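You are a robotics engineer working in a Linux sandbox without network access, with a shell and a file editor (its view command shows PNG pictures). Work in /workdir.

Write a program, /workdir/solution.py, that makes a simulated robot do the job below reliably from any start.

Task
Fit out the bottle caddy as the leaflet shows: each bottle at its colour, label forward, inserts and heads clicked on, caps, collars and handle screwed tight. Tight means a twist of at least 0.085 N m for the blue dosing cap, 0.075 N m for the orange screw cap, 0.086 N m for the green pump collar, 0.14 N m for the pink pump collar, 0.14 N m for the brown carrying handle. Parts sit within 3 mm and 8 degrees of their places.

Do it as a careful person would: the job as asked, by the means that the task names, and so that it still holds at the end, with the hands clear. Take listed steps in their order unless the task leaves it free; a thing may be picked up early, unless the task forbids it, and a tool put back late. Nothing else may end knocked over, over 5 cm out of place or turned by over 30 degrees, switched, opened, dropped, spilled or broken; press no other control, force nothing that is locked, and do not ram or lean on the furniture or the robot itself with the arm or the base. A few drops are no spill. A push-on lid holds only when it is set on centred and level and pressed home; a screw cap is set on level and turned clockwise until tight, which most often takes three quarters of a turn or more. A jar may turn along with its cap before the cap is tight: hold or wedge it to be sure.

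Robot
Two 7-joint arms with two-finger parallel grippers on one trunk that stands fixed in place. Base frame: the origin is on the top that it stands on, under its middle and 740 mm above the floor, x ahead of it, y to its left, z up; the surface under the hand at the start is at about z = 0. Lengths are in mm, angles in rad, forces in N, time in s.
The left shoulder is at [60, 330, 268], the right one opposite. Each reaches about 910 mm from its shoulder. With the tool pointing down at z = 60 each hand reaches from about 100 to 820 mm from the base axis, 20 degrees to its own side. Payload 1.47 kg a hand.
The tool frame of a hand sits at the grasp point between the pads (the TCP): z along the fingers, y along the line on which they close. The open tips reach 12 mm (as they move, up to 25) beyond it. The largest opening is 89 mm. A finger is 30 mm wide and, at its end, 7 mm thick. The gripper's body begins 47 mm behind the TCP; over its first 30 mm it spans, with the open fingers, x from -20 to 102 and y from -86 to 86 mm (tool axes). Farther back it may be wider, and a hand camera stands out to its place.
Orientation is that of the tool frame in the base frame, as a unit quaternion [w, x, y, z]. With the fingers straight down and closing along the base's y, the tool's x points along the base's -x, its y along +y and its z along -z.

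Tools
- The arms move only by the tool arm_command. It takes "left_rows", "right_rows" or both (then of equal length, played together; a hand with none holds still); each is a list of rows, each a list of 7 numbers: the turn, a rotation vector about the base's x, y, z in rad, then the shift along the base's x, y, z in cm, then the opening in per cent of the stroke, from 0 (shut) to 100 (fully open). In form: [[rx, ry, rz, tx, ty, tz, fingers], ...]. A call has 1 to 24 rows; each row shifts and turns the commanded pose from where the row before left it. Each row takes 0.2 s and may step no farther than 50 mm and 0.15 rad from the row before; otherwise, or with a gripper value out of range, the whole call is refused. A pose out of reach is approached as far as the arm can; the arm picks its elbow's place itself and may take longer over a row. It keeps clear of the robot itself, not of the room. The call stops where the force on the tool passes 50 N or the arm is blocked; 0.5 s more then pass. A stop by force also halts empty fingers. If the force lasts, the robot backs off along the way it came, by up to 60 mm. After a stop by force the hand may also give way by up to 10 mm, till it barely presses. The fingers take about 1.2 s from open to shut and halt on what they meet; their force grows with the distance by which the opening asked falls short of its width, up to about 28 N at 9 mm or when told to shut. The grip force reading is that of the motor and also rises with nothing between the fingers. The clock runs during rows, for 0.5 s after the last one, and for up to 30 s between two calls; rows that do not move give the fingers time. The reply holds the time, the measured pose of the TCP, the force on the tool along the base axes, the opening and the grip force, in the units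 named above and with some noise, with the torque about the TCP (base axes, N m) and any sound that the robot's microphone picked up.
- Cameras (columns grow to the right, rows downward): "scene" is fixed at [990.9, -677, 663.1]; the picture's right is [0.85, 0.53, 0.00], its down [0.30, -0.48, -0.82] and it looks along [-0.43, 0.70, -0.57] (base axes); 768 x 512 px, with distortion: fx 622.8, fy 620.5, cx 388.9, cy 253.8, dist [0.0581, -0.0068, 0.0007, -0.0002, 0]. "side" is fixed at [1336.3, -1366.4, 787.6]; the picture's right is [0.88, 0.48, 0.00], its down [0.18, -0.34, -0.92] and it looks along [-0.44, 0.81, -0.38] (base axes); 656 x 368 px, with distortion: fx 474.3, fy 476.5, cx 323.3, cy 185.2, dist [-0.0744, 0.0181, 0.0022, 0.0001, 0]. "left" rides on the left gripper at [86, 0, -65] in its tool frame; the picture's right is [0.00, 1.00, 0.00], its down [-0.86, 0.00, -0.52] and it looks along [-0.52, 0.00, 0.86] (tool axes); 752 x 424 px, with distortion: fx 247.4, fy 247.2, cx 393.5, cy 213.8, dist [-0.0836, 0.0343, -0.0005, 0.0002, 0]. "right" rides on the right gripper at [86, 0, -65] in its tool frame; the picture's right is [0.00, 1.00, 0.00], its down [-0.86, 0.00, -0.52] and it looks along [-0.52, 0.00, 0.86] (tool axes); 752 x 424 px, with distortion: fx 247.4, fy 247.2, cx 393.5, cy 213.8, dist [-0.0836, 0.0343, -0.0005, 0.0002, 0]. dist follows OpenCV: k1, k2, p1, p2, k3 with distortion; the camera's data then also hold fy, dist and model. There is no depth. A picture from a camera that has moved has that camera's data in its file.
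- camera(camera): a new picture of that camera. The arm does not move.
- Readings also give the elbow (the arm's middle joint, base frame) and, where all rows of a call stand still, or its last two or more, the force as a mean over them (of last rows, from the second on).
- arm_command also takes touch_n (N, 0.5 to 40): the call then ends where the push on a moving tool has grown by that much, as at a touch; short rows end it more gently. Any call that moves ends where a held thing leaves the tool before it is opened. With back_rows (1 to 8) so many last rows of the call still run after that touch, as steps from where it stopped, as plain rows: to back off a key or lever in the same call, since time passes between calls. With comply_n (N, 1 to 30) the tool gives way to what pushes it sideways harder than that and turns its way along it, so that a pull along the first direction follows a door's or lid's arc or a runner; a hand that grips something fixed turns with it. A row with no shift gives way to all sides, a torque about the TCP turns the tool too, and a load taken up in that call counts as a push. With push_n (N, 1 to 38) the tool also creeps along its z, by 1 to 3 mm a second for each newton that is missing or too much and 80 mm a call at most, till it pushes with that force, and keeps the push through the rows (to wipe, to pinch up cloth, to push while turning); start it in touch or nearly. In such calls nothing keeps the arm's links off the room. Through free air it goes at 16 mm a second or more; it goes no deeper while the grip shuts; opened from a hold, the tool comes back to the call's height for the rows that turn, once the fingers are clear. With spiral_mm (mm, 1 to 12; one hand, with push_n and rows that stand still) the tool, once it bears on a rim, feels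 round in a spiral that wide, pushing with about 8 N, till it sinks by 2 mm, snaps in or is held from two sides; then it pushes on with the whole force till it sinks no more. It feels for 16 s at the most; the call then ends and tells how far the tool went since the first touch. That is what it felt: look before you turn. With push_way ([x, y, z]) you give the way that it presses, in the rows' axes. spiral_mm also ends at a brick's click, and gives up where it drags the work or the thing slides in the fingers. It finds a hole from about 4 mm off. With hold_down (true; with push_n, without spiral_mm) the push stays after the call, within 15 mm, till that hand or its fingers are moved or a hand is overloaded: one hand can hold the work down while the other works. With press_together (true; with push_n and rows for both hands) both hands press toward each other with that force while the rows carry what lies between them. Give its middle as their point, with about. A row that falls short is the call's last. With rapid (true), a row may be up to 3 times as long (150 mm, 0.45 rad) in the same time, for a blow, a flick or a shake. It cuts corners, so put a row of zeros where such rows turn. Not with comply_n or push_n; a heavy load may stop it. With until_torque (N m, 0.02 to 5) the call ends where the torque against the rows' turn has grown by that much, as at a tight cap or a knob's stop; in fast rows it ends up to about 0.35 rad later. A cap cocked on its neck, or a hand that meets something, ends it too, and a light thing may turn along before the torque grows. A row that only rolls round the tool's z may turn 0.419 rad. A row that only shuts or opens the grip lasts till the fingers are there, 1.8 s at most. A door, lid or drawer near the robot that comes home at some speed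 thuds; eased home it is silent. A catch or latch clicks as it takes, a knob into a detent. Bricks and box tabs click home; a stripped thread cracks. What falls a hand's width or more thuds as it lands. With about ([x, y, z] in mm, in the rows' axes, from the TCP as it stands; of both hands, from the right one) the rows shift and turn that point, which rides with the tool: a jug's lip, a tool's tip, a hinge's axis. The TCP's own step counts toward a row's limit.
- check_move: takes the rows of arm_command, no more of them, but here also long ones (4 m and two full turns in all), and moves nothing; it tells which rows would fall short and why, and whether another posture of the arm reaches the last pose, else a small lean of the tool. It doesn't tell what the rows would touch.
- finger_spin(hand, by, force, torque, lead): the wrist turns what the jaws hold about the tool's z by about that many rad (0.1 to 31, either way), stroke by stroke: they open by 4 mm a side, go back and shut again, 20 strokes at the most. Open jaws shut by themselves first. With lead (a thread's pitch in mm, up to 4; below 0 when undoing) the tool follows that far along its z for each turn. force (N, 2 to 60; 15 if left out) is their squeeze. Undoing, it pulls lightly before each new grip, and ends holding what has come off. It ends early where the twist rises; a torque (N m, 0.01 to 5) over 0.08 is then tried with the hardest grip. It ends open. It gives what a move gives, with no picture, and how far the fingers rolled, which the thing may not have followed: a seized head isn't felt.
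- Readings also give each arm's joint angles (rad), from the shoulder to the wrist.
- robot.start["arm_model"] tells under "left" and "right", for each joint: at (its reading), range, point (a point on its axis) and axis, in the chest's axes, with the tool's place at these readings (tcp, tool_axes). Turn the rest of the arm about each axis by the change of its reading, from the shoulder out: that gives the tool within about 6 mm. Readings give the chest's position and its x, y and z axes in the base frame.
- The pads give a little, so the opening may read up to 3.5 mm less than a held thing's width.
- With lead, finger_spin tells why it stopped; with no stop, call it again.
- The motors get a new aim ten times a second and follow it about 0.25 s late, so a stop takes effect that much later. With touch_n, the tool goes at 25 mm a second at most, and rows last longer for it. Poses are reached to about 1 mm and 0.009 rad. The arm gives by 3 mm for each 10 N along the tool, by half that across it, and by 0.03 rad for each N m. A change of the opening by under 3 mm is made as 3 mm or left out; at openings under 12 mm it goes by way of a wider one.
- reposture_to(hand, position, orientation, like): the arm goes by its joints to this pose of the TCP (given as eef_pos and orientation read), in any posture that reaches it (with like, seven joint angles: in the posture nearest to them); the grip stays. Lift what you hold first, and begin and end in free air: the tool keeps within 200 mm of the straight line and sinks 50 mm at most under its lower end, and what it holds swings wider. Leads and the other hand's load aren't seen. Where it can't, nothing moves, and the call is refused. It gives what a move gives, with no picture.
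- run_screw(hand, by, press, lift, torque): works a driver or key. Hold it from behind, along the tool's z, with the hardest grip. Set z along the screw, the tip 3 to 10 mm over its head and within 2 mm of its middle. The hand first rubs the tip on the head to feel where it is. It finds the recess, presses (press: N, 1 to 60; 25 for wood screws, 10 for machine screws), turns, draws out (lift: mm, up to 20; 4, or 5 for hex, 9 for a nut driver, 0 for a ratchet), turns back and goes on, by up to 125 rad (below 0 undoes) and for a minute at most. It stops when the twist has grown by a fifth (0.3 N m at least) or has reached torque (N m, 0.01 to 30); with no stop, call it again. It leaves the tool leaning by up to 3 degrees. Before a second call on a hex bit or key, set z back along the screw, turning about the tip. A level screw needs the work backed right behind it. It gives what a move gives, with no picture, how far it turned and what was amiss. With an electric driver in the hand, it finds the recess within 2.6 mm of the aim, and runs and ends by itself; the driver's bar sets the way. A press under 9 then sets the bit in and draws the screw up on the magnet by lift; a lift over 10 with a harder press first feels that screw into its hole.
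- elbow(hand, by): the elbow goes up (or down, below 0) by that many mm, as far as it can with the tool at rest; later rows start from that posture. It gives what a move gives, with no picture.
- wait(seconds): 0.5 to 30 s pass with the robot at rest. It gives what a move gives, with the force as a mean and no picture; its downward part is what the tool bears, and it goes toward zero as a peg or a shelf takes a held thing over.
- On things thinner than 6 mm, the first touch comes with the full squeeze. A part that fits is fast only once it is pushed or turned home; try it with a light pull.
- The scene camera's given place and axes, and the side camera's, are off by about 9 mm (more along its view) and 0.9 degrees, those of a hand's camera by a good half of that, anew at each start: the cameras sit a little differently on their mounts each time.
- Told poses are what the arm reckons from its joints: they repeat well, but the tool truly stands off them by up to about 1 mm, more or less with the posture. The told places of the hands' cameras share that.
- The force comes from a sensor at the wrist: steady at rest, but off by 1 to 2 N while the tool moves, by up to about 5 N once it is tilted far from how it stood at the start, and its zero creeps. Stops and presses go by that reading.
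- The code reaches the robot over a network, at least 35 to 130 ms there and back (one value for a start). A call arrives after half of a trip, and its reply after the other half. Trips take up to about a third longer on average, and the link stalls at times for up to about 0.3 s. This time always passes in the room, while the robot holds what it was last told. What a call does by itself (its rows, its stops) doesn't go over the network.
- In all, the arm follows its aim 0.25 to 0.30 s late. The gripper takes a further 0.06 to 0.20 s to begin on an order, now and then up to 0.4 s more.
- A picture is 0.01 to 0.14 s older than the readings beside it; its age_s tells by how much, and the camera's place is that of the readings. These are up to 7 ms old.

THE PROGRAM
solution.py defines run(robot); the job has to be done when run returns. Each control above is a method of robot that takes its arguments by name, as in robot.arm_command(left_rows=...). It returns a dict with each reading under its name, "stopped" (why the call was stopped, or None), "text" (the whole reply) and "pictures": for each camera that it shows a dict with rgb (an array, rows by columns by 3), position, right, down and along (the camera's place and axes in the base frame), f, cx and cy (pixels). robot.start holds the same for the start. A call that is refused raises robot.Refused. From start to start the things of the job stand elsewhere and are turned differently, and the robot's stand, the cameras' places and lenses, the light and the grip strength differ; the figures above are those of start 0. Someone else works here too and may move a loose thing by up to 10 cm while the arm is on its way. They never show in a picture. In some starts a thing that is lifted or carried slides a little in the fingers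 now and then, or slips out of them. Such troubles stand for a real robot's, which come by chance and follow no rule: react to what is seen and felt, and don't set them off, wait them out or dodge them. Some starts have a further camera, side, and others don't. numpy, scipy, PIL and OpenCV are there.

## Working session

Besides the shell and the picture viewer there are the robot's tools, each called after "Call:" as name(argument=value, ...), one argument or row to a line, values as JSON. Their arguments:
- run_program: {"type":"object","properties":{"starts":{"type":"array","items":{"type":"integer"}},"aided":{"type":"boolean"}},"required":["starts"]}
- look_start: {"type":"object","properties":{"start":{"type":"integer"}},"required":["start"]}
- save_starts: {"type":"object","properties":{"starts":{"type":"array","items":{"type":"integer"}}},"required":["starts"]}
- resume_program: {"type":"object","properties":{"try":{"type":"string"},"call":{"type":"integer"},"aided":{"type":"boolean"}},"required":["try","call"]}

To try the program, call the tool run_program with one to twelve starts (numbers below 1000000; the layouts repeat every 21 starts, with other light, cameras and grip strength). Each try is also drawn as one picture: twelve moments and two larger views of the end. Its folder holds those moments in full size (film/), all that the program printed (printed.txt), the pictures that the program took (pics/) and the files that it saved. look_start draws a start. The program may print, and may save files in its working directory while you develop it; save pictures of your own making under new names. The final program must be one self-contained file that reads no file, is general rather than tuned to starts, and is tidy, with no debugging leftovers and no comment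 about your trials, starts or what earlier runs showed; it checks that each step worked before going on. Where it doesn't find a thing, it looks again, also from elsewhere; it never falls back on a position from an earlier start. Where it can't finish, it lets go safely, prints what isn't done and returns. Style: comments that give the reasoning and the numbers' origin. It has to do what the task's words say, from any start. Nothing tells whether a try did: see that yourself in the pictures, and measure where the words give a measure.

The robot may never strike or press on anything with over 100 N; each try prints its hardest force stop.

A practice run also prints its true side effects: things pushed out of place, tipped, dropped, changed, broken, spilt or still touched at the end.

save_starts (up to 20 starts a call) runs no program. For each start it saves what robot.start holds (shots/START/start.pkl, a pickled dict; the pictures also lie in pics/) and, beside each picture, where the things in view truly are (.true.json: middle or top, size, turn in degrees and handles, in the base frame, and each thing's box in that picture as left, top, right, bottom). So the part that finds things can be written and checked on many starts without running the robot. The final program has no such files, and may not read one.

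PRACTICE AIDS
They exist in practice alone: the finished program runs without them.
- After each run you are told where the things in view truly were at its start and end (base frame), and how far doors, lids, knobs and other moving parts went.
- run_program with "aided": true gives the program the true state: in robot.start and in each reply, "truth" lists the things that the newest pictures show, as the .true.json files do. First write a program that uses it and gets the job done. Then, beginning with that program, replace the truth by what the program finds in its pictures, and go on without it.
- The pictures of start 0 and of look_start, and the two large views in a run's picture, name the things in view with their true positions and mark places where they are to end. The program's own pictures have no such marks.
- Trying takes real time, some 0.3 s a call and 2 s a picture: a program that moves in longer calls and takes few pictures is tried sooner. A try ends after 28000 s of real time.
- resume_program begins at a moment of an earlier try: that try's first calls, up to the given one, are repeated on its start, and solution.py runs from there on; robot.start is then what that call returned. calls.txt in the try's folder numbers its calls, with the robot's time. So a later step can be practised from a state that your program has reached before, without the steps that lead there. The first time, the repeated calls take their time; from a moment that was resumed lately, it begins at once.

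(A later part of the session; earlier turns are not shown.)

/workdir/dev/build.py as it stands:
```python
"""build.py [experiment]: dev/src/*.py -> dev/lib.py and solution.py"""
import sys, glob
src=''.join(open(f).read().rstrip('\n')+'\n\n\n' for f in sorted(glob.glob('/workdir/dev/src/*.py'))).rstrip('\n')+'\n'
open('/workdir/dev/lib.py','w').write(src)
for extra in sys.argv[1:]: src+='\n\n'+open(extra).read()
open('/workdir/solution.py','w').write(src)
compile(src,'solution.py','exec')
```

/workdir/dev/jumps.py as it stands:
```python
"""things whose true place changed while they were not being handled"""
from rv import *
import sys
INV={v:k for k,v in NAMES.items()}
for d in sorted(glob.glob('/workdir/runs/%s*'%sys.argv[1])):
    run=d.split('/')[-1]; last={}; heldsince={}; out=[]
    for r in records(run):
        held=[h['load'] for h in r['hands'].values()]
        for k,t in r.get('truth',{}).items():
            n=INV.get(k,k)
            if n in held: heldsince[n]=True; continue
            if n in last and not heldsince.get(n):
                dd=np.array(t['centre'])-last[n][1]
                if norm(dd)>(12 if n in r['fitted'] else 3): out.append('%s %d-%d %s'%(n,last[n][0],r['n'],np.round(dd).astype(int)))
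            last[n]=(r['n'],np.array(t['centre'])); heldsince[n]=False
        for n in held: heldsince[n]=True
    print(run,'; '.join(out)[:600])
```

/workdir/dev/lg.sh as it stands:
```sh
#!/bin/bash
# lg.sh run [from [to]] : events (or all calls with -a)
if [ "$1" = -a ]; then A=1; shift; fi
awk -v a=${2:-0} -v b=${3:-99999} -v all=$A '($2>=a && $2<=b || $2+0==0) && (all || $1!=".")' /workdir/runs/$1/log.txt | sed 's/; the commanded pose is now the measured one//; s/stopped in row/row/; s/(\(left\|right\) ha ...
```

Call:
run_program(
  starts=[16,20,34,43,44,45,46,47,49,54],
  aided=true,
)

```text
start 16: the program ran to its end; ended at 1798 s after 1188 calls; force stops 0; side effects: none; picture: runs/034_start16/film.png
truly, at the start (base frame, mm): wooden bottle caddy middle [423.0, -62.0, 33.0], turned 92.0 degrees; blue bottle middle [358.0, -412.0, 58.0], turned -51.0 degrees; green bottle middle [504.0, -275.0, 58.0], turned 92.0 degrees; orange bottle middle [469.0, -351.0, 58.0], turned -171.0 degrees; pink bottle middle [404.0, -278.0, 58.0], turned 92.0 degrees; thin spray pump middle [392.0, 152.0, 71.0], turned 92.0 degrees; thick foam pump middle [448.0, 220.0, 20.0], turned -173.0 degrees; pale blue pour spout middle [646.0, -118.0, 19.0], turned 135.0 degrees; blue dosing cap middle [577.0, -355.0, 24.0], turned 85.0 degrees; pale orange dropper plug middle [577.0, -86.0, 17.0], turned 16.0 degrees; orange screw cap middle [536.0, -149.0, 22.0], turned -97.0 degrees; green pump collar middle [624.0, 111.0, 17.0], turned -154.0 degrees; green spray head middle [593.0, 293.0, 17.0], turned 24.0 degrees; pink pump collar middle [497.0, 155.0, 17.0], turned 92.0 degrees; pink foam head middle [500.0, 259.0, 17.0], turned -131.0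 degrees; brown carrying handle middle [552.0, 12.0, 22.0], turned 52.0 degrees
truly, at the end (base frame, mm): wooden bottle caddy middle [423.0, -62.0, 33.0], turned 91.0 degrees; blue bottle middle [426.0, -182.0, 66.0], turned 93.0 degrees; green bottle middle [424.0, -112.0, 66.0], turned 93.0 degrees; orange bottle middle [422.0, -11.0, 66.0], turned 92.0 degrees; pink bottle middle [420.0, 58.0, 66.0], turned 92.0 degrees; thin spray pump middle [424.0, -112.0, 83.0], turned 84.0 degrees; thick foam pump middle [420.0, 58.0, 83.0], turned -33.0 degrees; pale blue pour spout middle [426.0, -182.0, 119.0], turned 138.0 degrees; blue dosing cap middle [426.0, -182.0, 119.0], turned 114.0 degrees; pale orange dropper plug middle [422.0, -11.0, 117.0], turned 33.0 degrees; orange screw cap middle [422.0, -11.0, 117.0], turned -61.0 degrees; green pump collar middle [424.0, -112.0, 112.0], turned -135.0 degrees; green spray head middle [425.0, -112.0, 139.0], turned 93.0 degrees; pink pump collar middle [420.0, 58.0, 112.0], turned 64.0 degrees; pink foam head middle [426.0, 58.0, 140.0], turned 90.0 degrees; brown carrying handle middle [423.0, -62.0, 122.0], turned -151.0 degrees
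('The caddy is fitted out.',) cpu 130 302MB

start 20: the program ran to its end; ended at 2059 s after 1345 calls; force stops 0; side effects: none; picture: runs/034_start20/film.png
truly, at the start (base frame, mm): wooden bottle caddy middle [425.0, 30.0, 33.0], turned 90.0 degrees; blue bottle middle [276.0, -315.0, 22.0], turned 137.0 degrees; green bottle middle [468.0, -162.0, 58.0], turned -177.0 degrees; orange bottle middle [448.0, -280.0, 58.0], turned 160.0 degrees; pink bottle middle [384.0, -173.0, 58.0], turned -67.0 degrees; thin spray pump middle [400.0, 245.0, 71.0], turned 90.0 degrees; thick foam pump middle [447.0, 277.0, 22.0], turned 146.0 degrees; pale blue pour spout middle [658.0, 33.0, 15.0], turned 80.0 degrees; blue dosing cap middle [590.0, -221.0, 24.0], turned 161.0 degrees; pale orange dropper plug middle [544.0, -54.0, 17.0], turned -10.0 degrees; orange screw cap middle [590.0, -112.0, 22.0], turned 90.0 degrees; green pump collar middle [603.0, 272.0, 17.0], turned 130.0 degrees; green spray head middle [610.0, 370.0, 17.0], turned -121.0 degrees; pink pump collar middle [532.0, 200.0, 17.0], turned -152.0 degrees; pink foam head middle [558.0, 368.0, 17.0], turned 89.0 degrees; brown carrying handle middle [605.0, 90.0, 18.0], turned 1.0 degrees
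truly, at the end (base frame, mm): wooden bottle caddy middle [425.0, 31.0, 33.0], turned 90.0 degrees; blue bottle middle [425.0, -89.0, 66.0], turned 91.0 degrees; green bottle middle [425.0, -20.0, 66.0], turned 91.0 degrees; orange bottle middle [425.0, 80.0, 66.0], turned 91.0 degrees; pink bottle middle [425.0, 151.0, 66.0], turned 91.0 degrees; thin spray pump middle [425.0, -20.0, 83.0], turned 64.0 degrees; thick foam pump middle [425.0, 151.0, 83.0], turned 17.0 degrees; pale blue pour spout middle [425.0, -89.0, 119.0], turned 98.0 degrees; blue dosing cap middle [425.0, -89.0, 119.0], turned -172.0 degrees; pale orange dropper plug middle [425.0, 80.0, 117.0], turned 6.0 degrees; orange screw cap middle [425.0, 80.0, 117.0], turned 116.0 degrees; green pump collar middle [425.0, -20.0, 112.0], turned 119.0 degrees; green spray head middle [426.0, -20.0, 140.0], turned 93.0 degrees; pink pump collar middle [425.0, 151.0, 112.0], turned 179.0 degrees; pink foam head middle [431.0, 151.0, 139.0], turned 90.0 degrees; brown carrying handle middle [425.0, 31.0, 122.0], turned -166.0 degrees
('The caddy is fitted out.',) cpu 156 284MB

start 34: the program ran to its end; ended at 2746 s after 1873 calls; force stops 0; side effects: none; picture: runs/034_start34/film.png
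truly, at the start (base frame, mm): wooden bottle caddy middle [425.0, 30.0, 33.0], turned 90.0 degrees; blue bottle middle [405.0, -315.0, 58.0], turned 105.0 degrees; green bottle middle [467.0, -175.0, 58.0], turned -65.0 degrees; orange bottle middle [555.0, -419.0, 22.0], turned -149.0 degrees; pink bottle middle [384.0, -186.0, 58.0], turned -41.0 degrees; thin spray pump middle [400.0, 245.0, 71.0], turned 90.0 degrees; thick foam pump middle [628.0, 387.0, 22.0], turned 116.0 degrees; pale blue pour spout middle [662.0, -58.0, 14.0], turned -44.0 degrees; blue dosing cap middle [600.0, -272.0, 24.0], turned 78.0 degrees; pale orange dropper plug middle [546.0, 66.0, 17.0], turned 83.0 degrees; orange screw cap middle [575.0, -120.0, 22.0], turned -112.0 degrees; green pump collar middle [571.0, 225.0, 17.0], turned 23.0 degrees; green spray head middle [549.0, 390.0, 17.0], turned -107.0 degrees; pink pump collar middle [464.0, 268.0, 17.0], turned 5.0 degrees; pink foam head middle [528.0, 296.0, 17.0], turned -111.0 degrees; brown carrying handle middle [616.0, 105.0, 18.0], turned -76.0 degrees
truly, at the end (base frame, mm): wooden bottle caddy middle [424.0, 31.0, 33.0], turned 90.0 degrees; blue bottle middle [425.0, -89.0, 66.0], turned 91.0 degrees; green bottle middle [424.0, -19.0, 66.0], turned 91.0 degrees; orange bottle middle [424.0, 81.0, 66.0], turned 90.0 degrees; pink bottle middle [424.0, 151.0, 66.0], turned 90.0 degrees; thin spray pump middle [424.0, -19.0, 83.0], turned 47.0 degrees; thick foam pump middle [424.0, 152.0, 83.0], turned 106.0 degrees; pale blue pour spout middle [425.0, -89.0, 119.0], turned 40.0 degrees; blue dosing cap middle [425.0, -89.0, 119.0], turned 122.0 degrees; pale orange dropper plug middle [424.0, 81.0, 117.0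], turned 145.0 degrees; orange screw cap middle [424.0, 81.0, 117.0], turned -83.0 degrees; green pump collar middle [424.0, -19.0, 112.0], turned 15.0 degrees; green spray head middle [425.0, -19.0, 140.0], turned 90.0 degrees; pink pump collar middle [424.0, 151.0, 112.0], turned -22.0 degrees; pink foam head middle [430.0, 152.0, 140.0], turned 89.0 degrees; brown carrying handle middle [424.0, 31.0, 122.0], turned 86.0 degrees
('The caddy is fitted out.',) cpu 174 314MB

start 43: the program ran to its end; ended at 1879 s after 1295 calls; force stops 0; side effects: none; picture: runs/034_start43/film.png
truly, at the start (base frame, mm): wooden bottle caddy middle [373.0, -74.0, 33.0], turned 97.0 degrees; blue bottle middle [321.0, -370.0, 58.0], turned 113.0 degrees; green bottle middle [486.0, -283.0, 58.0], turned 90.0 degrees; orange bottle middle [409.0, -451.0, 58.0], turned 112.0 degrees; pink bottle middle [386.0, -283.0, 58.0], turned 90.0 degrees; thin spray pump middle [385.0, 147.0, 71.0], turned 90.0 degrees; thick foam pump middle [505.0, 276.0, 21.0], turned -115.0 degrees; pale blue pour spout middle [613.0, -440.0, 19.0], turned -136.0 degrees; blue dosing cap middle [576.0, -355.0, 24.0], turned 90.0 degrees; pale orange dropper plug middle [481.0, -166.0, 17.0], turned 155.0 degrees; orange screw cap middle [576.0, -210.0, 22.0], turned 90.0 degrees; green pump collar middle [634.0, 67.0, 17.0], turned 77.0 degrees; green spray head middle [578.0, 186.0, 17.0], turned -148.0 degrees; pink pump collar middle [481.0, 94.0, 17.0], turned 101.0 degrees; pink foam head middle [524.0, 200.0, 17.0], turned 113.0 degrees; brown carrying handle middle [593.0, 8.0, 18.0], turned 78.0 degrees
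truly, at the end (base frame, mm): wooden bottle caddy middle [374.0, -73.0, 33.0], turned 96.0 degrees; blue bottle middle [387.0, -192.0, 66.0], turned 97.0 degrees; green bottle middle [379.0, -123.0, 66.0], turned 97.0 degrees; orange bottle middle [368.0, -23.0, 66.0], turned 98.0 degrees; pink bottle middle [361.0, 47.0, 66.0], turned 97.0 degrees; thin spray pump middle [378.0, -123.0, 83.0], turned 36.0 degrees; thick foam pump middle [361.0, 47.0, 83.0], turned 31.0 degrees; pale blue pour spout middle [386.0, -192.0, 119.0], turned -100.0 degrees; blue dosing cap middle [386.0, -192.0, 119.0], turned 118.0 degrees; pale orange dropper plug middle [368.0, -23.0, 117.0], turned -169.0 degrees; orange screw cap middle [368.0, -23.0, 117.0], turned 135.0 degrees; green pump collar middle [379.0, -123.0, 112.0], turned 116.0 degrees; green spray head middle [380.0, -123.0, 139.0], turned 96.0 degrees; pink pump collar middle [361.0, 47.0, 112.0], turned 76.0 degrees; pink foam head middle [367.0, 47.0, 140.0], turned 95.0 degrees; brown carrying handle middle [374.0, -73.0, 122.0], turned 2.0 degrees
('The caddy is fitted out.',) cpu 141 361MB

start 44: the program ran to its end; ended at 1969 s after 1389 calls; force stops 0; side effects: none; picture: runs/034_start44/film.png
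truly, at the start (base frame, mm): wooden bottle caddy middle [402.0, -83.0, 33.0], turned -100.0 degrees; blue bottle middle [402.0, -378.0, 58.0], turned 90.0 degrees; green bottle middle [526.0, -257.0, 58.0], turned 9.0 degrees; orange bottle middle [503.0, -417.0, 58.0], turned -73.0 degrees; pink bottle middle [388.0, -305.0, 58.0], turned 123.0 degrees; thin spray pump middle [405.0, 137.0, 71.0], turned 90.0 degrees; thick foam pump middle [482.0, 192.0, 20.0], turned -11.0 degrees; pale blue pour spout middle [647.0, -266.0, 19.0], turned -69.0 degrees; blue dosing cap middle [572.0, -388.0, 24.0], turned -50.0 degrees; pale orange dropper plug middle [583.0, -35.0, 17.0], turned -139.0 degrees; orange screw cap middle [550.0, -159.0, 22.0], turned -172.0 degrees; green pump collar middle [562.0, 171.0, 17.0], turned -5.0 degrees; green spray head middle [573.0, 289.0, 17.0], turned 121.0 degrees; pink pump collar middle [513.0, 78.0, 17.0], turned 160.0 degrees; pink foam head middle [517.0, 216.0, 17.0], turned 90.0 degrees; brown carrying handle middle [629.0, 14.0, 19.0], turned -82.0 degrees
truly, at the end (base frame, mm): wooden bottle caddy middle [401.0, -83.0, 33.0], turned -100.0 degrees; blue bottle middle [423.0, 35.0, 66.0], turned -100.0 degrees; green bottle middle [411.0, -34.0, 66.0], turned -96.0 degrees; orange bottle middle [392.0, -132.0, 66.0], turned -100.0 degrees; pink bottle middle [379.0, -200.0, 66.0], turned -100.0 degrees; thin spray pump middle [411.0, -34.0, 84.0], turned 55.0 degrees; thick foam pump middle [380.0, -201.0, 83.0], turned -125.0 degrees; pale blue pour spout middle [423.0, 35.0, 119.0], turned -20.0 degrees; blue dosing cap middle [423.0, 35.0, 119.0], turned 1.0 degrees; pale orange dropper plug middle [392.0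, -132.0, 117.0], turned -132.0 degrees; orange screw cap middle [392.0, -132.0, 117.0], turned -142.0 degrees; green pump collar middle [411.0, -34.0, 112.0], turned 84.0 degrees; green spray head middle [410.0, -34.0, 139.0], turned -99.0 degrees; pink pump collar middle [379.0, -200.0, 112.0], turned 120.0 degrees; pink foam head middle [374.0, -199.0, 139.0], turned -101.0 degrees; brown carrying handle middle [401.0, -83.0, 122.0], turned -11.0 degrees
('The caddy is fitted out.',) cpu 141 319MB

start 45: the program ran to its end; ended at 2121 s after 1390 calls; force stops 0; side effects: none; picture: runs/034_start45/film.png
truly, at the start (base frame, mm): wooden bottle caddy middle [420.0, 21.0, 33.0], turned 90.0 degrees; blue bottle middle [268.0, -289.0, 22.0], turned -39.0 degrees; green bottle middle [526.0, -209.0, 58.0], turned 26.0 degrees; orange bottle middle [521.0, -303.0, 58.0], turned -95.0 degrees; pink bottle middle [400.0, -210.0, 58.0], turned 135.0 degrees; thin spray pump middle [396.0, 236.0, 71.0], turned 90.0 degrees; thick foam pump middle [392.0, 360.0, 21.0], turned 92.0 degrees; pale blue pour spout middle [651.0, -346.0, 15.0], turned 124.0 degrees; blue dosing cap middle [596.0, -227.0, 24.0], turned -5.0 degrees; pale orange dropper plug middle [529.0, -20.0, 17.0], turned -65.0 degrees; orange screw cap middle [584.0, -122.0, 22.0], turned 90.0 degrees; green pump collar middle [619.0, 230.0, 17.0], turned 127.0 degrees; green spray head middle [554.0, 303.0, 17.0], turned -99.0 degrees; pink pump collar middle [525.0, 229.0, 17.0], turned -59.0 degrees; pink foam head middle [532.0, 377.0, 17.0], turned -88.0 degrees; brown carrying handle middle [606.0, 75.0, 18.0], turned -119.0 degrees
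truly, at the end (base frame, mm): wooden bottle caddy middle [421.0, 22.0, 33.0], turned 89.0 degrees; blue bottle middle [418.0, -98.0, 66.0], turned 89.0 degrees; green bottle middle [420.0, -28.0, 66.0], turned 90.0 degrees; orange bottle middle [422.0, 72.0, 66.0], turned 89.0 degrees; pink bottle middle [424.0, 142.0, 66.0], turned 89.0 degrees; thin spray pump middle [419.0, -29.0, 83.0], turned 46.0 degrees; thick foam pump middle [424.0, 141.0, 83.0], turned -91.0 degrees; pale blue pour spout middle [418.0, -98.0, 119.0], turned -139.0 degrees; blue dosing cap middle [418.0, -98.0, 119.0], turned 9.0 degrees; pale orange dropper plug middle [422.0, 72.0, 117.0], turned -50.0 degrees; orange screw cap middle [422.0, 72.0, 117.0], turned 106.0 degrees; green pump collar middle [420.0, -28.0, 112.0], turned 125.0 degrees; green spray head middle [421.0, -29.0, 139.0], turned 85.0 degrees; pink pump collar middle [424.0, 142.0, 112.0], turned -85.0 degrees; pink foam head middle [430.0, 141.0, 139.0], turned 88.0 degrees; brown carrying handle middle [421.0, 22.0, 122.0], turned -148.0 degrees
('The caddy is fitted out.',) cpu 182 332MB

start 46: the program ran to its end; ended at 1768 s after 1229 calls; force stops 0; side effects: none; picture: runs/034_start46/film.png
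truly, at the start (base frame, mm): wooden bottle caddy middle [394.0, 45.0, 33.0], turned 73.0 degrees; blue bottle middle [417.0, -419.0, 22.0], turned -163.0 degrees; green bottle middle [526.0, -182.0, 58.0], turned 16.0 degrees; orange bottle middle [465.0, -282.0, 58.0], turned -177.0 degrees; pink bottle middle [365.0, -184.0, 58.0], turned 170.0 degrees; thin spray pump middle [400.0, 245.0, 71.0], turned 90.0 degrees; thick foam pump middle [604.0, 401.0, 21.0], turned 2.0 degrees; pale blue pour spout middle [644.0, 65.0, 19.0], turned 138.0 degrees; blue dosing cap middle [596.0, -341.0, 24.0], turned 33.0 degrees; pale orange dropper plug middle [555.0, 77.0, 17.0], turned 37.0 degrees; orange screw cap middle [590.0, -112.0, 22.0], turned 90.0 degrees; green pump collar middle [577.0, 207.0, 17.0], turned -33.0 degrees; green spray head middle [553.0, 345.0, 17.0], turned 91.0 degrees; pink pump collar middle [513.0, 236.0, 17.0], turned 114.0 degrees; pink foam head middle [480.0, 303.0, 17.0], turned 42.0 degrees; brown carrying handle middle [575.0, 125.0, 84.0], turned 90.0 degrees
truly, at the end (base frame, mm): wooden bottle caddy middle [396.0, 45.0, 33.0], turned 73.0 degrees; blue bottle middle [360.0, -69.0, 66.0], turned 74.0 degrees; green bottle middle [381.0, -2.0, 66.0], turned 74.0 degrees; orange bottle middle [410.0, 93.0, 66.0], turned 73.0 degrees; pink bottle middle [431.0, 160.0, 66.0], turned 74.0 degrees; thin spray pump middle [380.0, -2.0, 83.0], turned 76.0 degrees; thick foam pump middle [431.0, 160.0, 83.0], turned 6.0 degrees; pale blue pour spout middle [360.0, -69.0, 119.0], turned 122.0 degrees; blue dosing cap middle [360.0, -69.0, 119.0], turned 84.0 degrees; pale orange dropper plug middle [410.0, 93.0, 117.0], turned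 -130.0 degrees; orange screw cap middle [410.0, 93.0, 117.0], turned 118.0 degrees; green pump collar middle [381.0, -2.0, 112.0], turned -20.0 degrees; green spray head middle [382.0, -3.0, 139.0], turned 73.0 degrees; pink pump collar middle [431.0, 160.0, 112.0], turned 166.0 degrees; pink foam head middle [437.0, 158.0, 139.0], turned 74.0 degrees; brown carrying handle middle [396.0, 45.0, 122.0], turned 58.0 degrees
('The caddy is fitted out.',) cpu 135 345MB

start 47: the program ran to its end; ended at 1998 s after 1326 calls; force stops 0; side effects: none; picture: runs/034_start47/film.png
truly, at the start (base frame, mm): wooden bottle caddy middle [425.0, -70.0, 33.0], turned 90.0 degrees; blue bottle middle [382.0, -395.0, 58.0], turned -59.0 degrees; green bottle middle [559.0, -273.0, 58.0], turned 6.0 degrees; orange bottle middle [484.0, -360.0, 58.0], turned 138.0 degrees; pink bottle middle [378.0, -304.0, 58.0], turned -148.0 degrees; thin spray pump middle [400.0, 145.0, 71.0], turned 90.0 degrees; thick foam pump middle [575.0, 312.0, 20.0], turned -26.0 degrees; pale blue pour spout middle [635.0, -314.0, 19.0], turned 113.0 degrees; blue dosing cap middle [578.0, -444.0, 24.0], turned -100.0 degrees; pale orange dropper plug middle [515.0, -169.0, 17.0], turned 129.0 degrees; orange screw cap middle [590.0, -212.0, 22.0], turned 90.0 degrees; green pump collar middle [657.0, 78.0, 15.0], turned 171.0 degrees; green spray head middle [612.0, 241.0, 17.0], turned -103.0 degrees; pink pump collar middle [512.0, 103.0, 17.0], turned -161.0 degrees; pink foam head middle [477.0, 215.0, 17.0], turned 105.0 degrees; brown carrying handle middle [612.0, 7.0, 22.0], turned -14.0 degrees
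truly, at the end (base frame, mm): wooden bottle caddy middle [426.0, -70.0, 33.0], turned 90.0 degrees; blue bottle middle [425.0, -190.0, 66.0], turned 91.0 degrees; green bottle middle [425.0, -120.0, 66.0], turned 91.0 degrees; orange bottle middle [426.0, -20.0, 66.0], turned 91.0 degrees; pink bottle middle [426.0, 50.0, 66.0], turned 91.0 degrees; thin spray pump middle [425.0, -121.0, 84.0], turned 59.0 degrees; thick foam pump middle [425.0, 51.0, 83.0], turned -21.0 degrees; pale blue pour spout middle [425.0, -190.0, 119.0], turned 127.0 degrees; blue dosing cap middle [425.0, -190.0, 119.0], turned -64.0 degrees; pale orange dropper plug middle [426.0, -20.0, 117.0], turned 168.0 degrees; orange screw cap middle [426.0, -20.0, 117.0], turned 130.0 degrees; green pump collar middle [425.0, -120.0, 112.0], turned -123.0 degrees; green spray head middle [426.0, -121.0, 139.0], turned 90.0 degrees; pink pump collar middle [426.0, 50.0, 112.0], turned 166.0 degrees; pink foam head middle [431.0, 51.0, 139.0], turned 90.0 degrees; brown carrying handle middle [426.0, -70.0, 122.0], turned -159.0 degrees
('The caddy is fitted out.',) cpu 141 307MB

start 49: the program ran to its end; ended at 1816 s after 1270 calls; force stops 0; side effects: none; picture: runs/034_start49/film.png
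truly, at the start (base frame, mm): wooden bottle caddy middle [425.0, -70.0, 33.0], turned 90.0 degrees; blue bottle middle [363.0, -363.0, 58.0], turned -2.0 degrees; green bottle middle [500.0, -285.0, 58.0], turned 90.0 degrees; orange bottle middle [456.0, -435.0, 58.0], turned -62.0 degrees; pink bottle middle [410.0, -288.0, 58.0], turned -2.0 degrees; thin spray pump middle [400.0, 145.0, 71.0], turned 90.0 degrees; thick foam pump middle [617.0, 288.0, 21.0], turned -83.0 degrees; pale blue pour spout middle [661.0, -422.0, 14.0], turned 33.0 degrees; blue dosing cap middle [599.0, -386.0, 24.0], turned -75.0 degrees; pale orange dropper plug middle [493.0, -15.0, 17.0], turned 159.0 degrees; orange screw cap middle [539.0, -218.0, 22.0], turned -98.0 degrees; green pump collar middle [604.0, 104.0, 17.0], turned 99.0 degrees; green spray head middle [570.0, 347.0, 7.0], turned -96.0 degrees; pink pump collar middle [512.0, 104.0, 17.0], turned 54.0 degrees; pink foam head middle [527.0, 182.0, 17.0], turned 102.0 degrees; brown carrying handle middle [638.0, 12.0, 19.0], turned 82.0 degrees
truly, at the end (base frame, mm): wooden bottle caddy middle [425.0, -69.0, 33.0], turned 90.0 degrees; blue bottle middle [425.0, -189.0, 66.0], turned 90.0 degrees; green bottle middle [426.0, -119.0, 66.0], turned 91.0 degrees; orange bottle middle [425.0, -19.0, 66.0], turned 91.0 degrees; pink bottle middle [425.0, 51.0, 66.0], turned 90.0 degrees; thin spray pump middle [425.0, -119.0, 84.0], turned 98.0 degrees; thick foam pump middle [425.0, 51.0, 83.0], turned 8.0 degrees; pale blue pour spout middle [425.0, -189.0, 119.0], turned -46.0 degrees; blue dosing cap middle [425.0, -189.0, 119.0], turned -47.0 degrees; pale orange dropper plug middle [425.0, -19.0, 117.0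], turned 147.0 degrees; orange screw cap middle [425.0, -19.0, 117.0], turned -63.0 degrees; green pump collar middle [426.0, -119.0, 112.0], turned 146.0 degrees; green spray head middle [427.0, -119.0, 139.0], turned 89.0 degrees; pink pump collar middle [425.0, 51.0, 112.0], turned 49.0 degrees; pink foam head middle [431.0, 51.0, 140.0], turned 89.0 degrees; brown carrying handle middle [425.0, -69.0, 122.0], turned 141.0 degrees
('The caddy is fitted out.',) cpu 142 322MB

start 54: the program ran to its end; ended at 1872 s after 1285 calls; force stops 0; side effects: none; picture: runs/034_start54/film.png
truly, at the start (base frame, mm): wooden bottle caddy middle [421.0, -63.0, 33.0], turned 92.0 degrees; blue bottle middle [490.0, -437.0, 58.0], turned 135.0 degrees; green bottle middle [502.0, -276.0, 58.0], turned 92.0 degrees; orange bottle middle [504.0, -361.0, 58.0], turned 92.0 degrees; pink bottle middle [402.0, -262.0, 58.0], turned 60.0 degrees; thin spray pump middle [390.0, 151.0, 71.0], turned 92.0 degrees; thick foam pump middle [472.0, 225.0, 20.0], turned 87.0 degrees; pale blue pour spout middle [660.0, 4.0, 15.0], turned -105.0 degrees; blue dosing cap middle [594.0, -345.0, 24.0], turned 92.0 degrees; pale orange dropper plug middle [516.0, -35.0, 17.0], turned 11.0 degrees; orange screw cap middle [537.0, -138.0, 22.0], turned -154.0 degrees; green pump collar middle [554.0, 138.0, 17.0], turned 155.0 degrees; green spray head middle [635.0, 283.0, 17.0], turned 54.0 degrees; pink pump collar middle [495.0, 154.0, 17.0], turned 92.0 degrees; pink foam head middle [466.0, 348.0, 12.0], turned -175.0 degrees; brown carrying handle middle [522.0, 15.0, 22.0], turned -156.0 degrees
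truly, at the end (base frame, mm): wooden bottle caddy middle [422.0, -63.0, 33.0], turned 91.0 degrees; blue bottle middle [425.0, -183.0, 66.0], turned 92.0 degrees; green bottle middle [423.0, -113.0, 66.0], turned 91.0 degrees; orange bottle middle [422.0, -13.0, 66.0], turned 92.0 degrees; pink bottle middle [420.0, 57.0, 66.0], turned 92.0 degrees; thin spray pump middle [423.0, -113.0, 84.0], turned 82.0 degrees; thick foam pump middle [420.0, 57.0, 83.0], turned -32.0 degrees; pale blue pour spout middle [425.0, -183.0, 119.0], turned -133.0 degrees; blue dosing cap middle [425.0, -183.0, 119.0], turned 123.0 degrees; pale orange dropper plug middle [422.0, -13.0, 117.0], turned 29.0 degrees; orange screw cap middle [422.0, -13.0, 117.0], turned -131.0 degrees; green pump collar middle [423.0, -113.0, 112.0], turned 179.0 degrees; green spray head middle [424.0, -113.0, 139.0], turned 95.0 degrees; pink pump collar middle [420.0, 57.0, 112.0], turned 66.0 degrees; pink foam head middle [426.0, 57.0, 139.0], turned 92.0 degrees; brown carrying handle middle [422.0, -63.0, 122.0], turned 131.0 degrees
('The caddy is fitted out.',) cpu 133 303MB
```

```bash
cd /workdir; cp solution.py dev/hook_034.py; cd dev; python build.py; cp ../solution.py good_034.py; cd ..; cat dev/sum.sh; bash dev/sum.sh 034 | cut -c1-400; python dev/jumps.py 034 | cut -c1-250; ls runs/034_start16; cat runs/034_start16/printed.txt | head
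```

```text
#!/bin/bash
# sum.sh prefix : troubles of each try
for d in /workdir/runs/$1*; do echo "== $(basename $d)"; awk '$1=="!!"' $d/log.txt | sed 's/^!! //; s/ the [a-z]* [a-z]* is not where it was/ GONE&/; s/GONE the \([a-z]* [a-z]*\) is not where it was/gone(\1)/' | cut -c1-${W:-130} | head -${N:-14}; done
== 034_start16
1188 1798s The caddy is fitted out.
== 034_start20
905 1340s green collar: gone(green collar)
1345 2059s The caddy is fitted out.
== 034_start34
590 858s orange bottle: the orange bottle does not enter its seat
821 1216s orange bottle: the orange bottle does not enter its seat
1873 2746s The caddy is fitted out.
== 034_start43
1295 1879s The caddy is fitted out.
== 034_start44
999 1381s green head: the green head did not click
1126 1534s brown handle: the right arm has no safe posture for a move
1272 1731s brown handle: the fingers have lost the brown handle
1383 1969s The caddy is fitted out.
== 034_start45
706 1037s green pump: gone(pink pump)
998 1506s pink head: gone(pink head)
1390 2121s The caddy is fitted out.
== 034_start46
854 1194s green collar: the fingers closed to 0 mm on the green collar
1229 1768s The caddy is fitted out.
== 034_start47
391 552s orange insert: gone(orange insert)
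1326 1998s The caddy is fitted out.
== 034_start49
1270 1816s The caddy is fitted out.
== 034_start54
1285 1872s The caddy is fitted out.
034_start16 
034_start20 pink pump 94-97 [ 4 -2  0]; green collar 897-900 [-61  26   0]
034_start34 
034_start43 green head 1060-1083 [ 0  0 -4]
034_start44 green head 1056-1079 [ 0  0 -5]
034_start45 pink pump 91-94 [-2 16  0]; pink head 992-995 [-73 -25   0]; green head 1148-1172 [ 0  0 -4]
034_start46 green collar 848-853 [-12  79   0]; green head 1086-1109 [ 0  0 -4]
034_start47 orange insert 383-386 [-10 -79   0]; green head 1133-1156 [ 0  0 -4]
034_start49 
034_start54 green head 969-992 [ 0  0 -5]
calls.txt
film
film.png
first.pkl
log.txt
obs.pkl
pics
printed.txt
solution.py
states.pkl
('The caddy is fitted out.',) cpu 130 302MB
```

View /workdir/runs/034_start34/film.png

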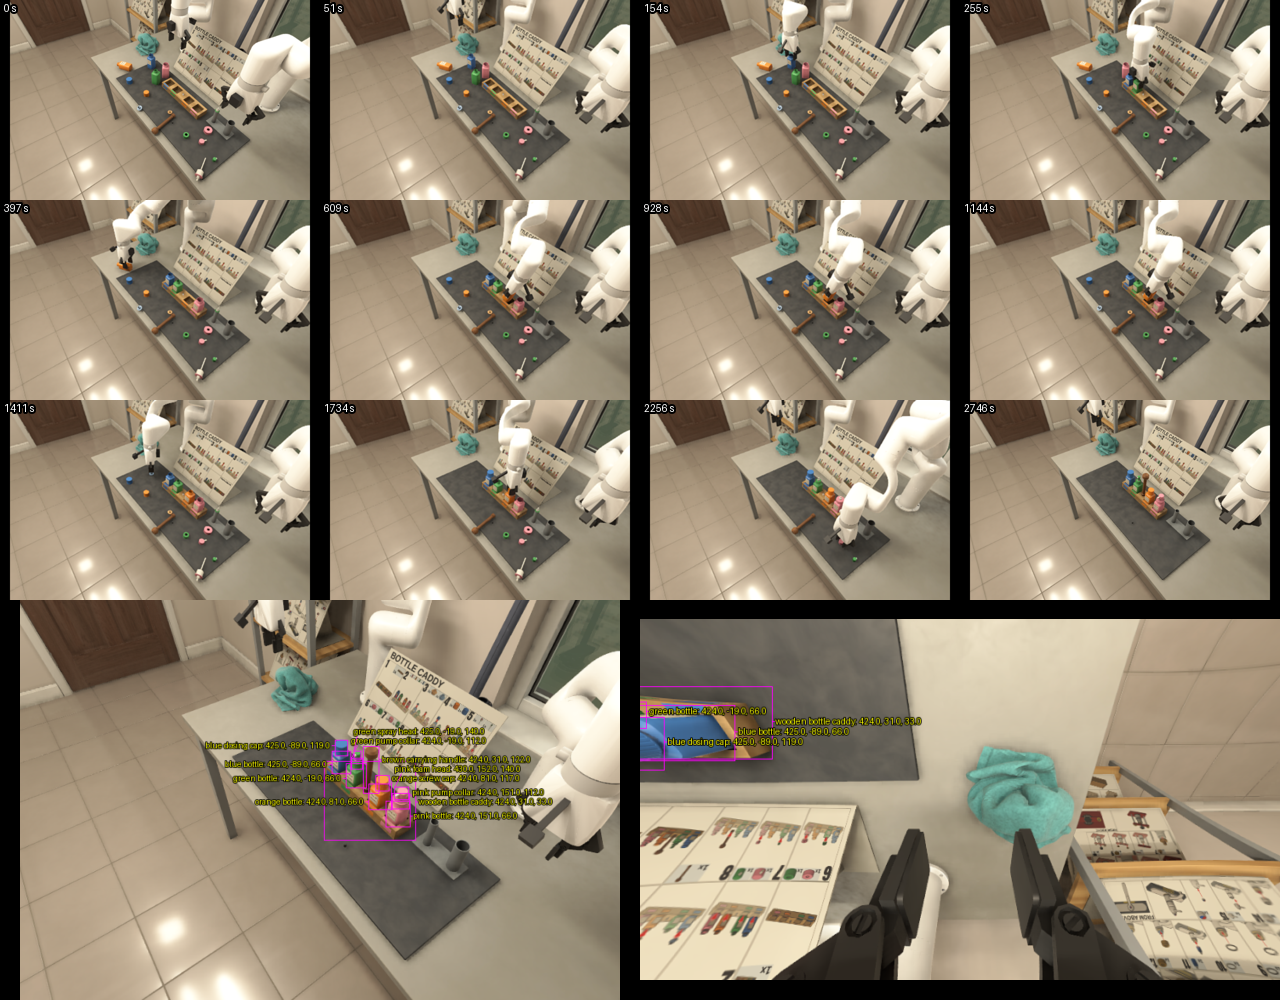

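```bash
cd /workdir; W=170 bash dev/lg.sh 034_start34 240 470 | head -50; W=150 bash dev/lg.sh -a 034_start34 352 385 | head -50
```

```text
< 244 359s refit_caddy True [424.2 30.5 8.0] t0.0 y-0.1 err[-0.8 0.5 0.0] t0/0 y90/90
< 244 359s refit pink bottle 0.61 nv3 [424.3 150.9 15.3] t0.1 y0.0 err[-0.6 0.9 -0.6] t0/0 y90/89
< 244 359s look_over right pink bottle 0.3 -0.7 lean 0.1 turn 0.1 err[-0.6 0.9 -0.6] t0/0 y90/89
## 244 359s orange bottle cpu 77
> 244 359s examine orange bottle
< 260 378s search orange bottle board 0.72 [529.2 -375.9 20.2] t89.6 y90.9 err[-0.0 0.1 -1.2] t90/90 y-149/-149
> 260 378s free_up orange bottle
> 260 378s shift orange bottle
< 260 378s best_plan orange bottle None
> 260 378s shift orange bottle
< 260 378s best_plan orange bottle right lean 0>0 width 44 open 58 cpu 83
> 260 378s pick orange bottle
< 269 395s refit orange bottle 0.81 nv2 [528.6 -375.6 19.0] t90.0 y31.9 err[-0.6 0.5 -2.8] t90/90 y-149/-149
< 274 400s refit orange bottle 0.77 nv3 [528.7 -375.8 19.5] t89.8 y37.1 err[-0.5 0.3 -2.2] t90/90 y-149/-149
< 277 403s follow_load right 0.60>0.73 d[0.2 0.4 -0.7] r[1.7 0.3 0.4] err[0.0 0.7 -2.2] t90/90 y-149/-149
> 277 403s set_down right
< 281 408s follow_load right 0.97>0.96 d[-0.0 0.0 -0.0] r[0.0 -0.0 -0.0] err[-0.6 1.0 -2.8] t89/90 y-60/-60
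> 287 417s examine orange bottle
< 300 434s search orange bottle board 0.68 [406.1 -273.9 29.1] t90.2 y-41.2 err[0.6 1.0 -0.9] t90/90 y-60/-60
> 300 434s free_up orange bottle
> 300 434s shift orange bottle
< 300 434s best_plan orange bottle right lean 35>55 width 44 open 58 cpu 87
> 300 434s pick orange bottle
< 309 448s refit orange bottle 0.59 nv2 [406.0 -273.9 27.6] t88.6 y-123.0 err[0.4 1.0 -1.0] t89/90 y-60/-60
< 314 453s refit orange bottle 0.56 nv3 [404.9 -275.0 27.9] t89.4 y147.5 err[-0.7 0.0 -1.5] t89/90 y-60/-60
< 318 457s follow_load right 0.51>0.57 d[-0.5 0.0 1.2] r[0.1 1.9 0.4] err[-0.6 -0.0 -1.7] t89/90 y-60/-60
> 318 457s set_down right
< 322 462s follow_load right 0.77>0.77 d[-0.1 0.0 -0.4] r[-0.6 -0.5 0.3] err[-0.8 2.9 -0.3] t0/1 y0/1
> 328 471s examine orange bottle
< 341 488s search orange bottle board 0.65 [509.1 -90.7 7.1] t0.6 y-90.4 err[-0.3 1.2 -0.8] t1/0 y-0/1
< 341 488s best_plan orange bottle right lean 1>0 width 44 open 58 cpu 89
> 341 488s pick orange bottle
< 350 498s refit orange bottle 0.66 nv2 [509.0 -90.5 6.3] t0.1 y-89.9 err[-0.9 1.4 -1.6] t0/0 y0/1
< 355 504s refit orange bottle 0.64 nv3 [508.8 -90.6 6.4] t0.1 y-89.6 err[-1.1 1.3 -1.5] t0/0 y0/1
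< 358 507s follow_load right 0.52>0.62 d[0.8 0.1 -0.9] r[0.8 -1.3 -0.6] err[-1.2 0.5 -1.5] t0/1 y0/1
> 358 507s place right
< 365 514s follow_load right 0.27>0.31 d[1.8 -0.1 1.0] r[-0.0 6.9 0.3] err[-0.9 -0.1 3.6] t0/0 y90/90
< 365 514s refit_caddy True [424.1 30.1 8.0] t0.0 y-0.2 err[-0.8 0.1 0.0] t0/0 y90/90
< 370 518s follow_load right 0.19>0.41 d[2.0 -0.0 1.0] r[-0.1 11.0 0.8] err[-0.4 1.3 2.2] t11/0 y89/90
< 370 518s refit_caddy True [424.1 30.1 8.0] t0.0 y-0.1 err[-0.8 0.1 -0.0] t0/0 y90/90
< 409 572s follow_load right 0.34>0.56 d[2.3 0.1 3.1] r[-1.4 6.5 2.9] err[-0.3 3.6 -1.3] t7/11 y87/91
< 409 572s refit_caddy True [424.1 30.1 8.0] t0.0 y-0.1 err[-0.8 0.1 -0.0] t0/0 y90/90
< 457 648s follow_load right 0.48>0.50 d[0.9 -0.1 -0.5] r[-1.0 2.1 -0.9] err[-1.2 3.7 -2.3] t0/17 y90/94
< 457 648s refit_caddy True [424.0 30.1 8.0] t0.0 y-0.2 err[-0.9 0.1 -0.0] t0/0 y90/90
. 352 502s r arm 3 {'touch_n': 6} [509.3 -91.7 107.4] F [0.3 0.3 0.0] Tz0.000 o58.0 j1 1.30 j7 0.18 
. 353 503s r arm 2 {'touch_n': 6} [509.6 -92.2 82.0] F [0.1 0.4 -0.2] Tz0.000 o58.0 j1 1.28 j7 0.14 
. 354 504s r arm 1 [509.5 -92.1 82.2] F [0.2 0.6 -0.3] Tz0.000 o58.0 j1 1.28 j7 0.14 
. 355 504s camera right
< 355 504s refit orange bottle 0.64 nv3 [508.8 -90.6 6.4] t0.1 y-89.6 err[-1.1 1.3 -1.5] t0/0 y0/1
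. 356 506s r arm 1 [509.6 -92.0 82.2] F [0.1 0.3 -0.1] Tz0.000 o44.0 j1 1.28 j7 0.14 
. 357 507s r arm 1 [509.6 -92.0 82.2] F [0.0 0.4 -0.2] Tz0.000 o44.0 j1 1.28 j7 0.14 
. 358 507s camera right
< 358 507s follow_load right 0.52>0.62 d[0.8 0.1 -0.9] r[0.8 -1.3 -0.6] err[-1.2 0.5 -1.5] t0/1 y0/1
> 358 507s place right
. 359 508s r arm 2 [509.2 -91.4 104.0] F [0.0 0.7 -0.5] Tz0.010 o44.0 j1 1.31 j7 0.17 
. 360 511s r arm 13 [424.7 9.7 210.8] F [0.3 0.0 -0.6] Tz0.010 o44.0 j1 1.43 j7 -0.90 
. 361 512s r arm 1 [424.9 9.9 210.6] F [0.2 0.0 -0.4] Tz0.000 o44.0 j1 1.43 j7 -0.90 
. 362 512s camera right
. 363 514s r arm 5 [424.9 80.2 139.2] F [0.2 0.2 -0.5] Tz0.000 o44.0 j1 1.41 j7 -0.93 
. 364 514s r arm 1 [424.5 80.1 139.3] F [0.3 0.1 -0.2] Tz0.000 o44.0 j1 1.41 j7 -0.93 
. 365 514s camera right
< 365 514s follow_load right 0.27>0.31 d[1.8 -0.1 1.0] r[-0.0 6.9 0.3] err[-0.9 -0.1 3.6] t0/0 y90/90
< 365 514s refit_caddy True [424.1 30.1 8.0] t0.0 y-0.2 err[-0.8 0.1 0.0] t0/0 y90/90
. 366 516s r arm 1 [424.5 80.0 139.2] F [0.3 0.0 -0.2] Tz0.000 o44.0 j1 1.41 j7 -0.93 
. 367 516s r arm 1 {'touch_n': 6} [425.0 79.9 128.1] F [0.1 0.4 -0.5] Tz0.000 o44.0 j1 1.40 j7 -0.93 
. 368 517s r arm 1 [425.2 80.0 125.9] F [0.4 0.5 -0.5] Tz0.000 o44.0 j1 1.40 j7 -0.93 
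. 369 518s r arm 1 [425.2 80.1 126.2] F [0.2 0.5 -0.7] Tz0.000 o44.0 j1 1.40 j7 -0.93 
. 370 518s camera right
< 370 518s follow_load right 0.19>0.41 d[2.0 -0.0 1.0] r[-0.1 11.0 0.8] err[-0.4 1.3 2.2] t11/0 y89/90
< 370 518s refit_caddy True [424.1 30.1 8.0] t0.0 y-0.1 err[-0.8 0.1 -0.0] t0/0 y90/90
. 371 520s r arm 6 [425.4 83.2 123.2] F [0.3 0.4 -0.2] Tz-0.010 o44.0 j1 1.40 j7 -0.85 
. 372 522s r arm 5 [425.0 83.0 123.9] F [0.4 0.4 -0.6] Tz-0.010 o44.0 j1 1.40 j7 -0.85 
. 373 523s r arm 24 {'touch_n': 2} [425.0 83.4 121.5] F [0.2 0.5 0.0] Tz0.000 o44.0 j1 1.40 j7 -0.85 row 5 : TOUCH; the commanded pose now lies on the
. 374 524s r arm 1 [424.9 83.1 124.6] F [-0.2 0.3 -0.8] Tz0.010 o44.0 j1 1.40 j7 -0.85 
. 375 526s r arm 5 [424.5 82.2 123.6] F [0.2 0.4 -0.6] Tz-0.010 o44.0 j1 1.39 j7 -0.86 
. 376 527s r arm 5 [425.7 81.8 123.7] F [0.1 0.7 -0.6] Tz0.000 o44.0 j1 1.39 j7 -0.86 
. 377 529s r arm 24 {'touch_n': 2} [425.8 81.8 122.3] F [0.2 0.3 0.5] Tz0.000 o44.0 j1 1.39 j7 -0.86 row 5 : TOUCH; the commanded pose now lies on the
. 378 530s r arm 1 [425.5 81.6 125.1] F [0.3 0.5 -0.4] Tz-0.010 o44.0 j1 1.39 j7 -0.86 
. 379 531s r arm 5 [424.6 84.1 122.7] F [-0.2 0.5 -0.1] Tz0.000 o44.0 j1 1.39 j7 -0.85 
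. 380 533s r arm 5 [425.5 83.2 123.7] F [-0.2 0.5 -0.4] Tz0.000 o44.0 j1 1.39 j7 -0.85 
. 381 535s r arm 5 [424.4 84.4 123.2] F [0.0 0.4 -0.6] Tz0.000 o44.0 j1 1.39 j7 -0.84 
. 382 536s r arm 5 [425.4 83.7 123.3] F [0.2 0.3 -0.4] Tz-0.010 o44.0 j1 1.39 j7 -0.84 
. 383 538s r arm 24 {'touch_n': 2} [425.8 84.0 121.7] F [0.4 0.6 0.4] Tz-0.010 o44.0 j1 1.38 j7 -0.84 row 6 : TOUCH; the commanded pose now lies on th
. 384 539s r arm 1 [425.5 83.8 124.5] F [0.1 0.3 -0.6] Tz-0.010 o44.0 j1 1.38 j7 -0.84 
. 385 540s r arm 5 [425.2 82.6 122.8] F [-0.4 0.3 -0.6] Tz-0.010 o44.0 j1 1.39 j7 -0.84 
```

```bash
cd /workdir; W=170 bash dev/lg.sh 034_start44 1090 1383 | head -70
```

```text
< 1097 1497s search brown handle board 0.72 [698.5 -19.4 9.6] t84.0 y-152.1 err[1.0 -1.4 -1.6] t84/84 y-114/-82
> 1097 1497s free_up brown handle
> 1097 1497s shift brown handle
< 1097 1497s best_plan brown handle right lean 49>35 width 16 open 48 cpu 133
> 1097 1497s pick brown handle
< 1109 1513s refit brown handle 0.75 nv2 [697.5 -19.1 12.8] t86.4 y-149.1 err[-0.3 -1.2 -1.4] t86/84 y-115/-82
< 1114 1518s refit brown handle 0.73 nv3 [697.5 -18.8 12.8] t86.4 y-156.5 err[-0.3 -1.0 -1.4] t86/84 y-115/-82
< 1117 1521s follow_load right 0.74>0.85 d[1.1 0.1 -1.1] r[-0.9 -1.5 -0.9] err[-1.0 -0.6 -1.3] t87/84 y-114/-81
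> 1117 1521s set_down right
~~ 1119 1523s reposture_to was refused: it found no way there; nothing moved [0.62, 0.15, -0.53, 2.23, -0.67, 0.96, -1.05]
~~ 1120 1524s reposture_to was refused: it found no way there; nothing moved [0.94, 0.2, -0.88, 2.23, -0.59, 0.92, -1.1]
~~ 1121 1525s reposture_to was refused: it found no way there; nothing moved [0.41, 0.14, -0.32, 2.22, -0.7, 0.98, -1.02]
~~ 1122 1526s reposture_to was refused: it found no way there; nothing moved [1.31, 0.4, -1.28, 2.25, -0.31, 0.82, -1.3]
~~ 1123 1527s reposture_to was refused: it found no way there; nothing moved [0.62, 0.15, -0.53, 2.23, -0.67, 0.96, -1.05]
~~ 1124 1528s reposture_to was refused: it found no way there; nothing moved [0.94, 0.2, -0.88, 2.23, -0.59, 0.92, -1.1]
!! 1126 1534s brown handle: the right arm has no safe posture for a move
> 1126 1534s recover brown handle
> 1126 1534s review
< 1140 1549s refit_caddy True [401.8 -84.0 8.0] t0.0 y169.7 err[-0.2 -2.0 -0.0] t0/0 y-100/-100
> 1140 1549s place right
< 1143 1556s follow_load right 0.52>0.85 d[4.2 -0.1 5.9] r[0.3 2.2 -0.2] err[4.7 -2.1 1.9] t2/2 y-85/-12
< 1143 1556s refit_caddy True [400.8 -84.2 8.0] t0.0 y169.5 err[-1.3 -2.2 -0.0] t0/0 y-100/-100
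< 1148 1561s follow_load right 0.80>0.82 d[0.1 -0.1 1.0] r[-0.0 -0.5 0.0] err[4.5 -1.7 2.2] t0/1 y-85/-12
< 1148 1561s refit_caddy True [400.9 -84.4 8.0] t0.0 y169.5 err[-1.2 -2.4 -0.0] t0/0 y-100/-100
< 1193 1620s follow_load right 0.84>0.88 d[0.7 -0.1 1.7] r[-0.0 -0.7 0.0] err[4.1 -1.5 2.2] t0/1 y-86/-13
< 1193 1620s refit_caddy True [400.9 -84.2 8.0] t0.0 y169.5 err[-1.2 -2.2 -0.0] t0/0 y-100/-100
< 1235 1675s follow_load right 0.71>0.88 d[0.6 -0.1 0.6] r[0.2 1.7 -0.1] err[4.4 -1.3 0.9] t2/3 y-86/-12
< 1235 1675s refit_caddy True [400.9 -84.2 8.0] t0.0 y169.5 err[-1.2 -2.2 -0.0] t0/0 y-100/-100
> 1272 1731s screw right brown handle
!! 1272 1731s brown handle: the fingers have lost the brown handle
> 1272 1731s recover brown handle
> 1275 1734s review
< 1288 1751s refit_caddy True [401.7 -84.1 8.0] t0.0 y169.7 err[-0.4 -1.0 -0.0] t0/0 y-100/-100
< 1288 1751s best_plan brown handle right lean 0>0 width 34 open 48 cpu 140
> 1288 1751s pick brown handle
< 1297 1763s refit brown handle 0.76 nv2 [401.7 -84.2 52.0] t0.2 y-175.4 err[-0.1 -1.0 -2.0] t0/0 y-85/-12
< 1302 1768s refit brown handle 0.76 nv3 [401.7 -84.1 51.8] t0.1 y-175.4 err[-0.2 -1.0 -2.2] t0/0 y-85/-12
< 1305 1770s follow_load right 0.71>0.81 d[-1.0 -0.1 1.1] r[0.2 0.7 0.0] err[-0.1 -1.2 -2.2] t0/0 y-85/-12
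> 1305 1770s screw right brown handle
< 1382 1963s refit_caddy True [401.7 -84.3 8.0] t0.0 y169.6 err[0.7 -1.2 -0.0] t0/0 y-100/-100
< 1382 1963s refit brown handle 0.85 nv3 [401.6 -84.3 44.2] t0.3 y169.7 err[0.8 -1.0 -1.8] t0/0 y-100/-11
< 1382 1963s look_over right brown handle 0.2 -0.8 lean 0.3 turn 0.0 err[0.8 -1.0 -1.8] t0/0 y-100/-11
!! 1383 1969s The caddy is fitted out.
```

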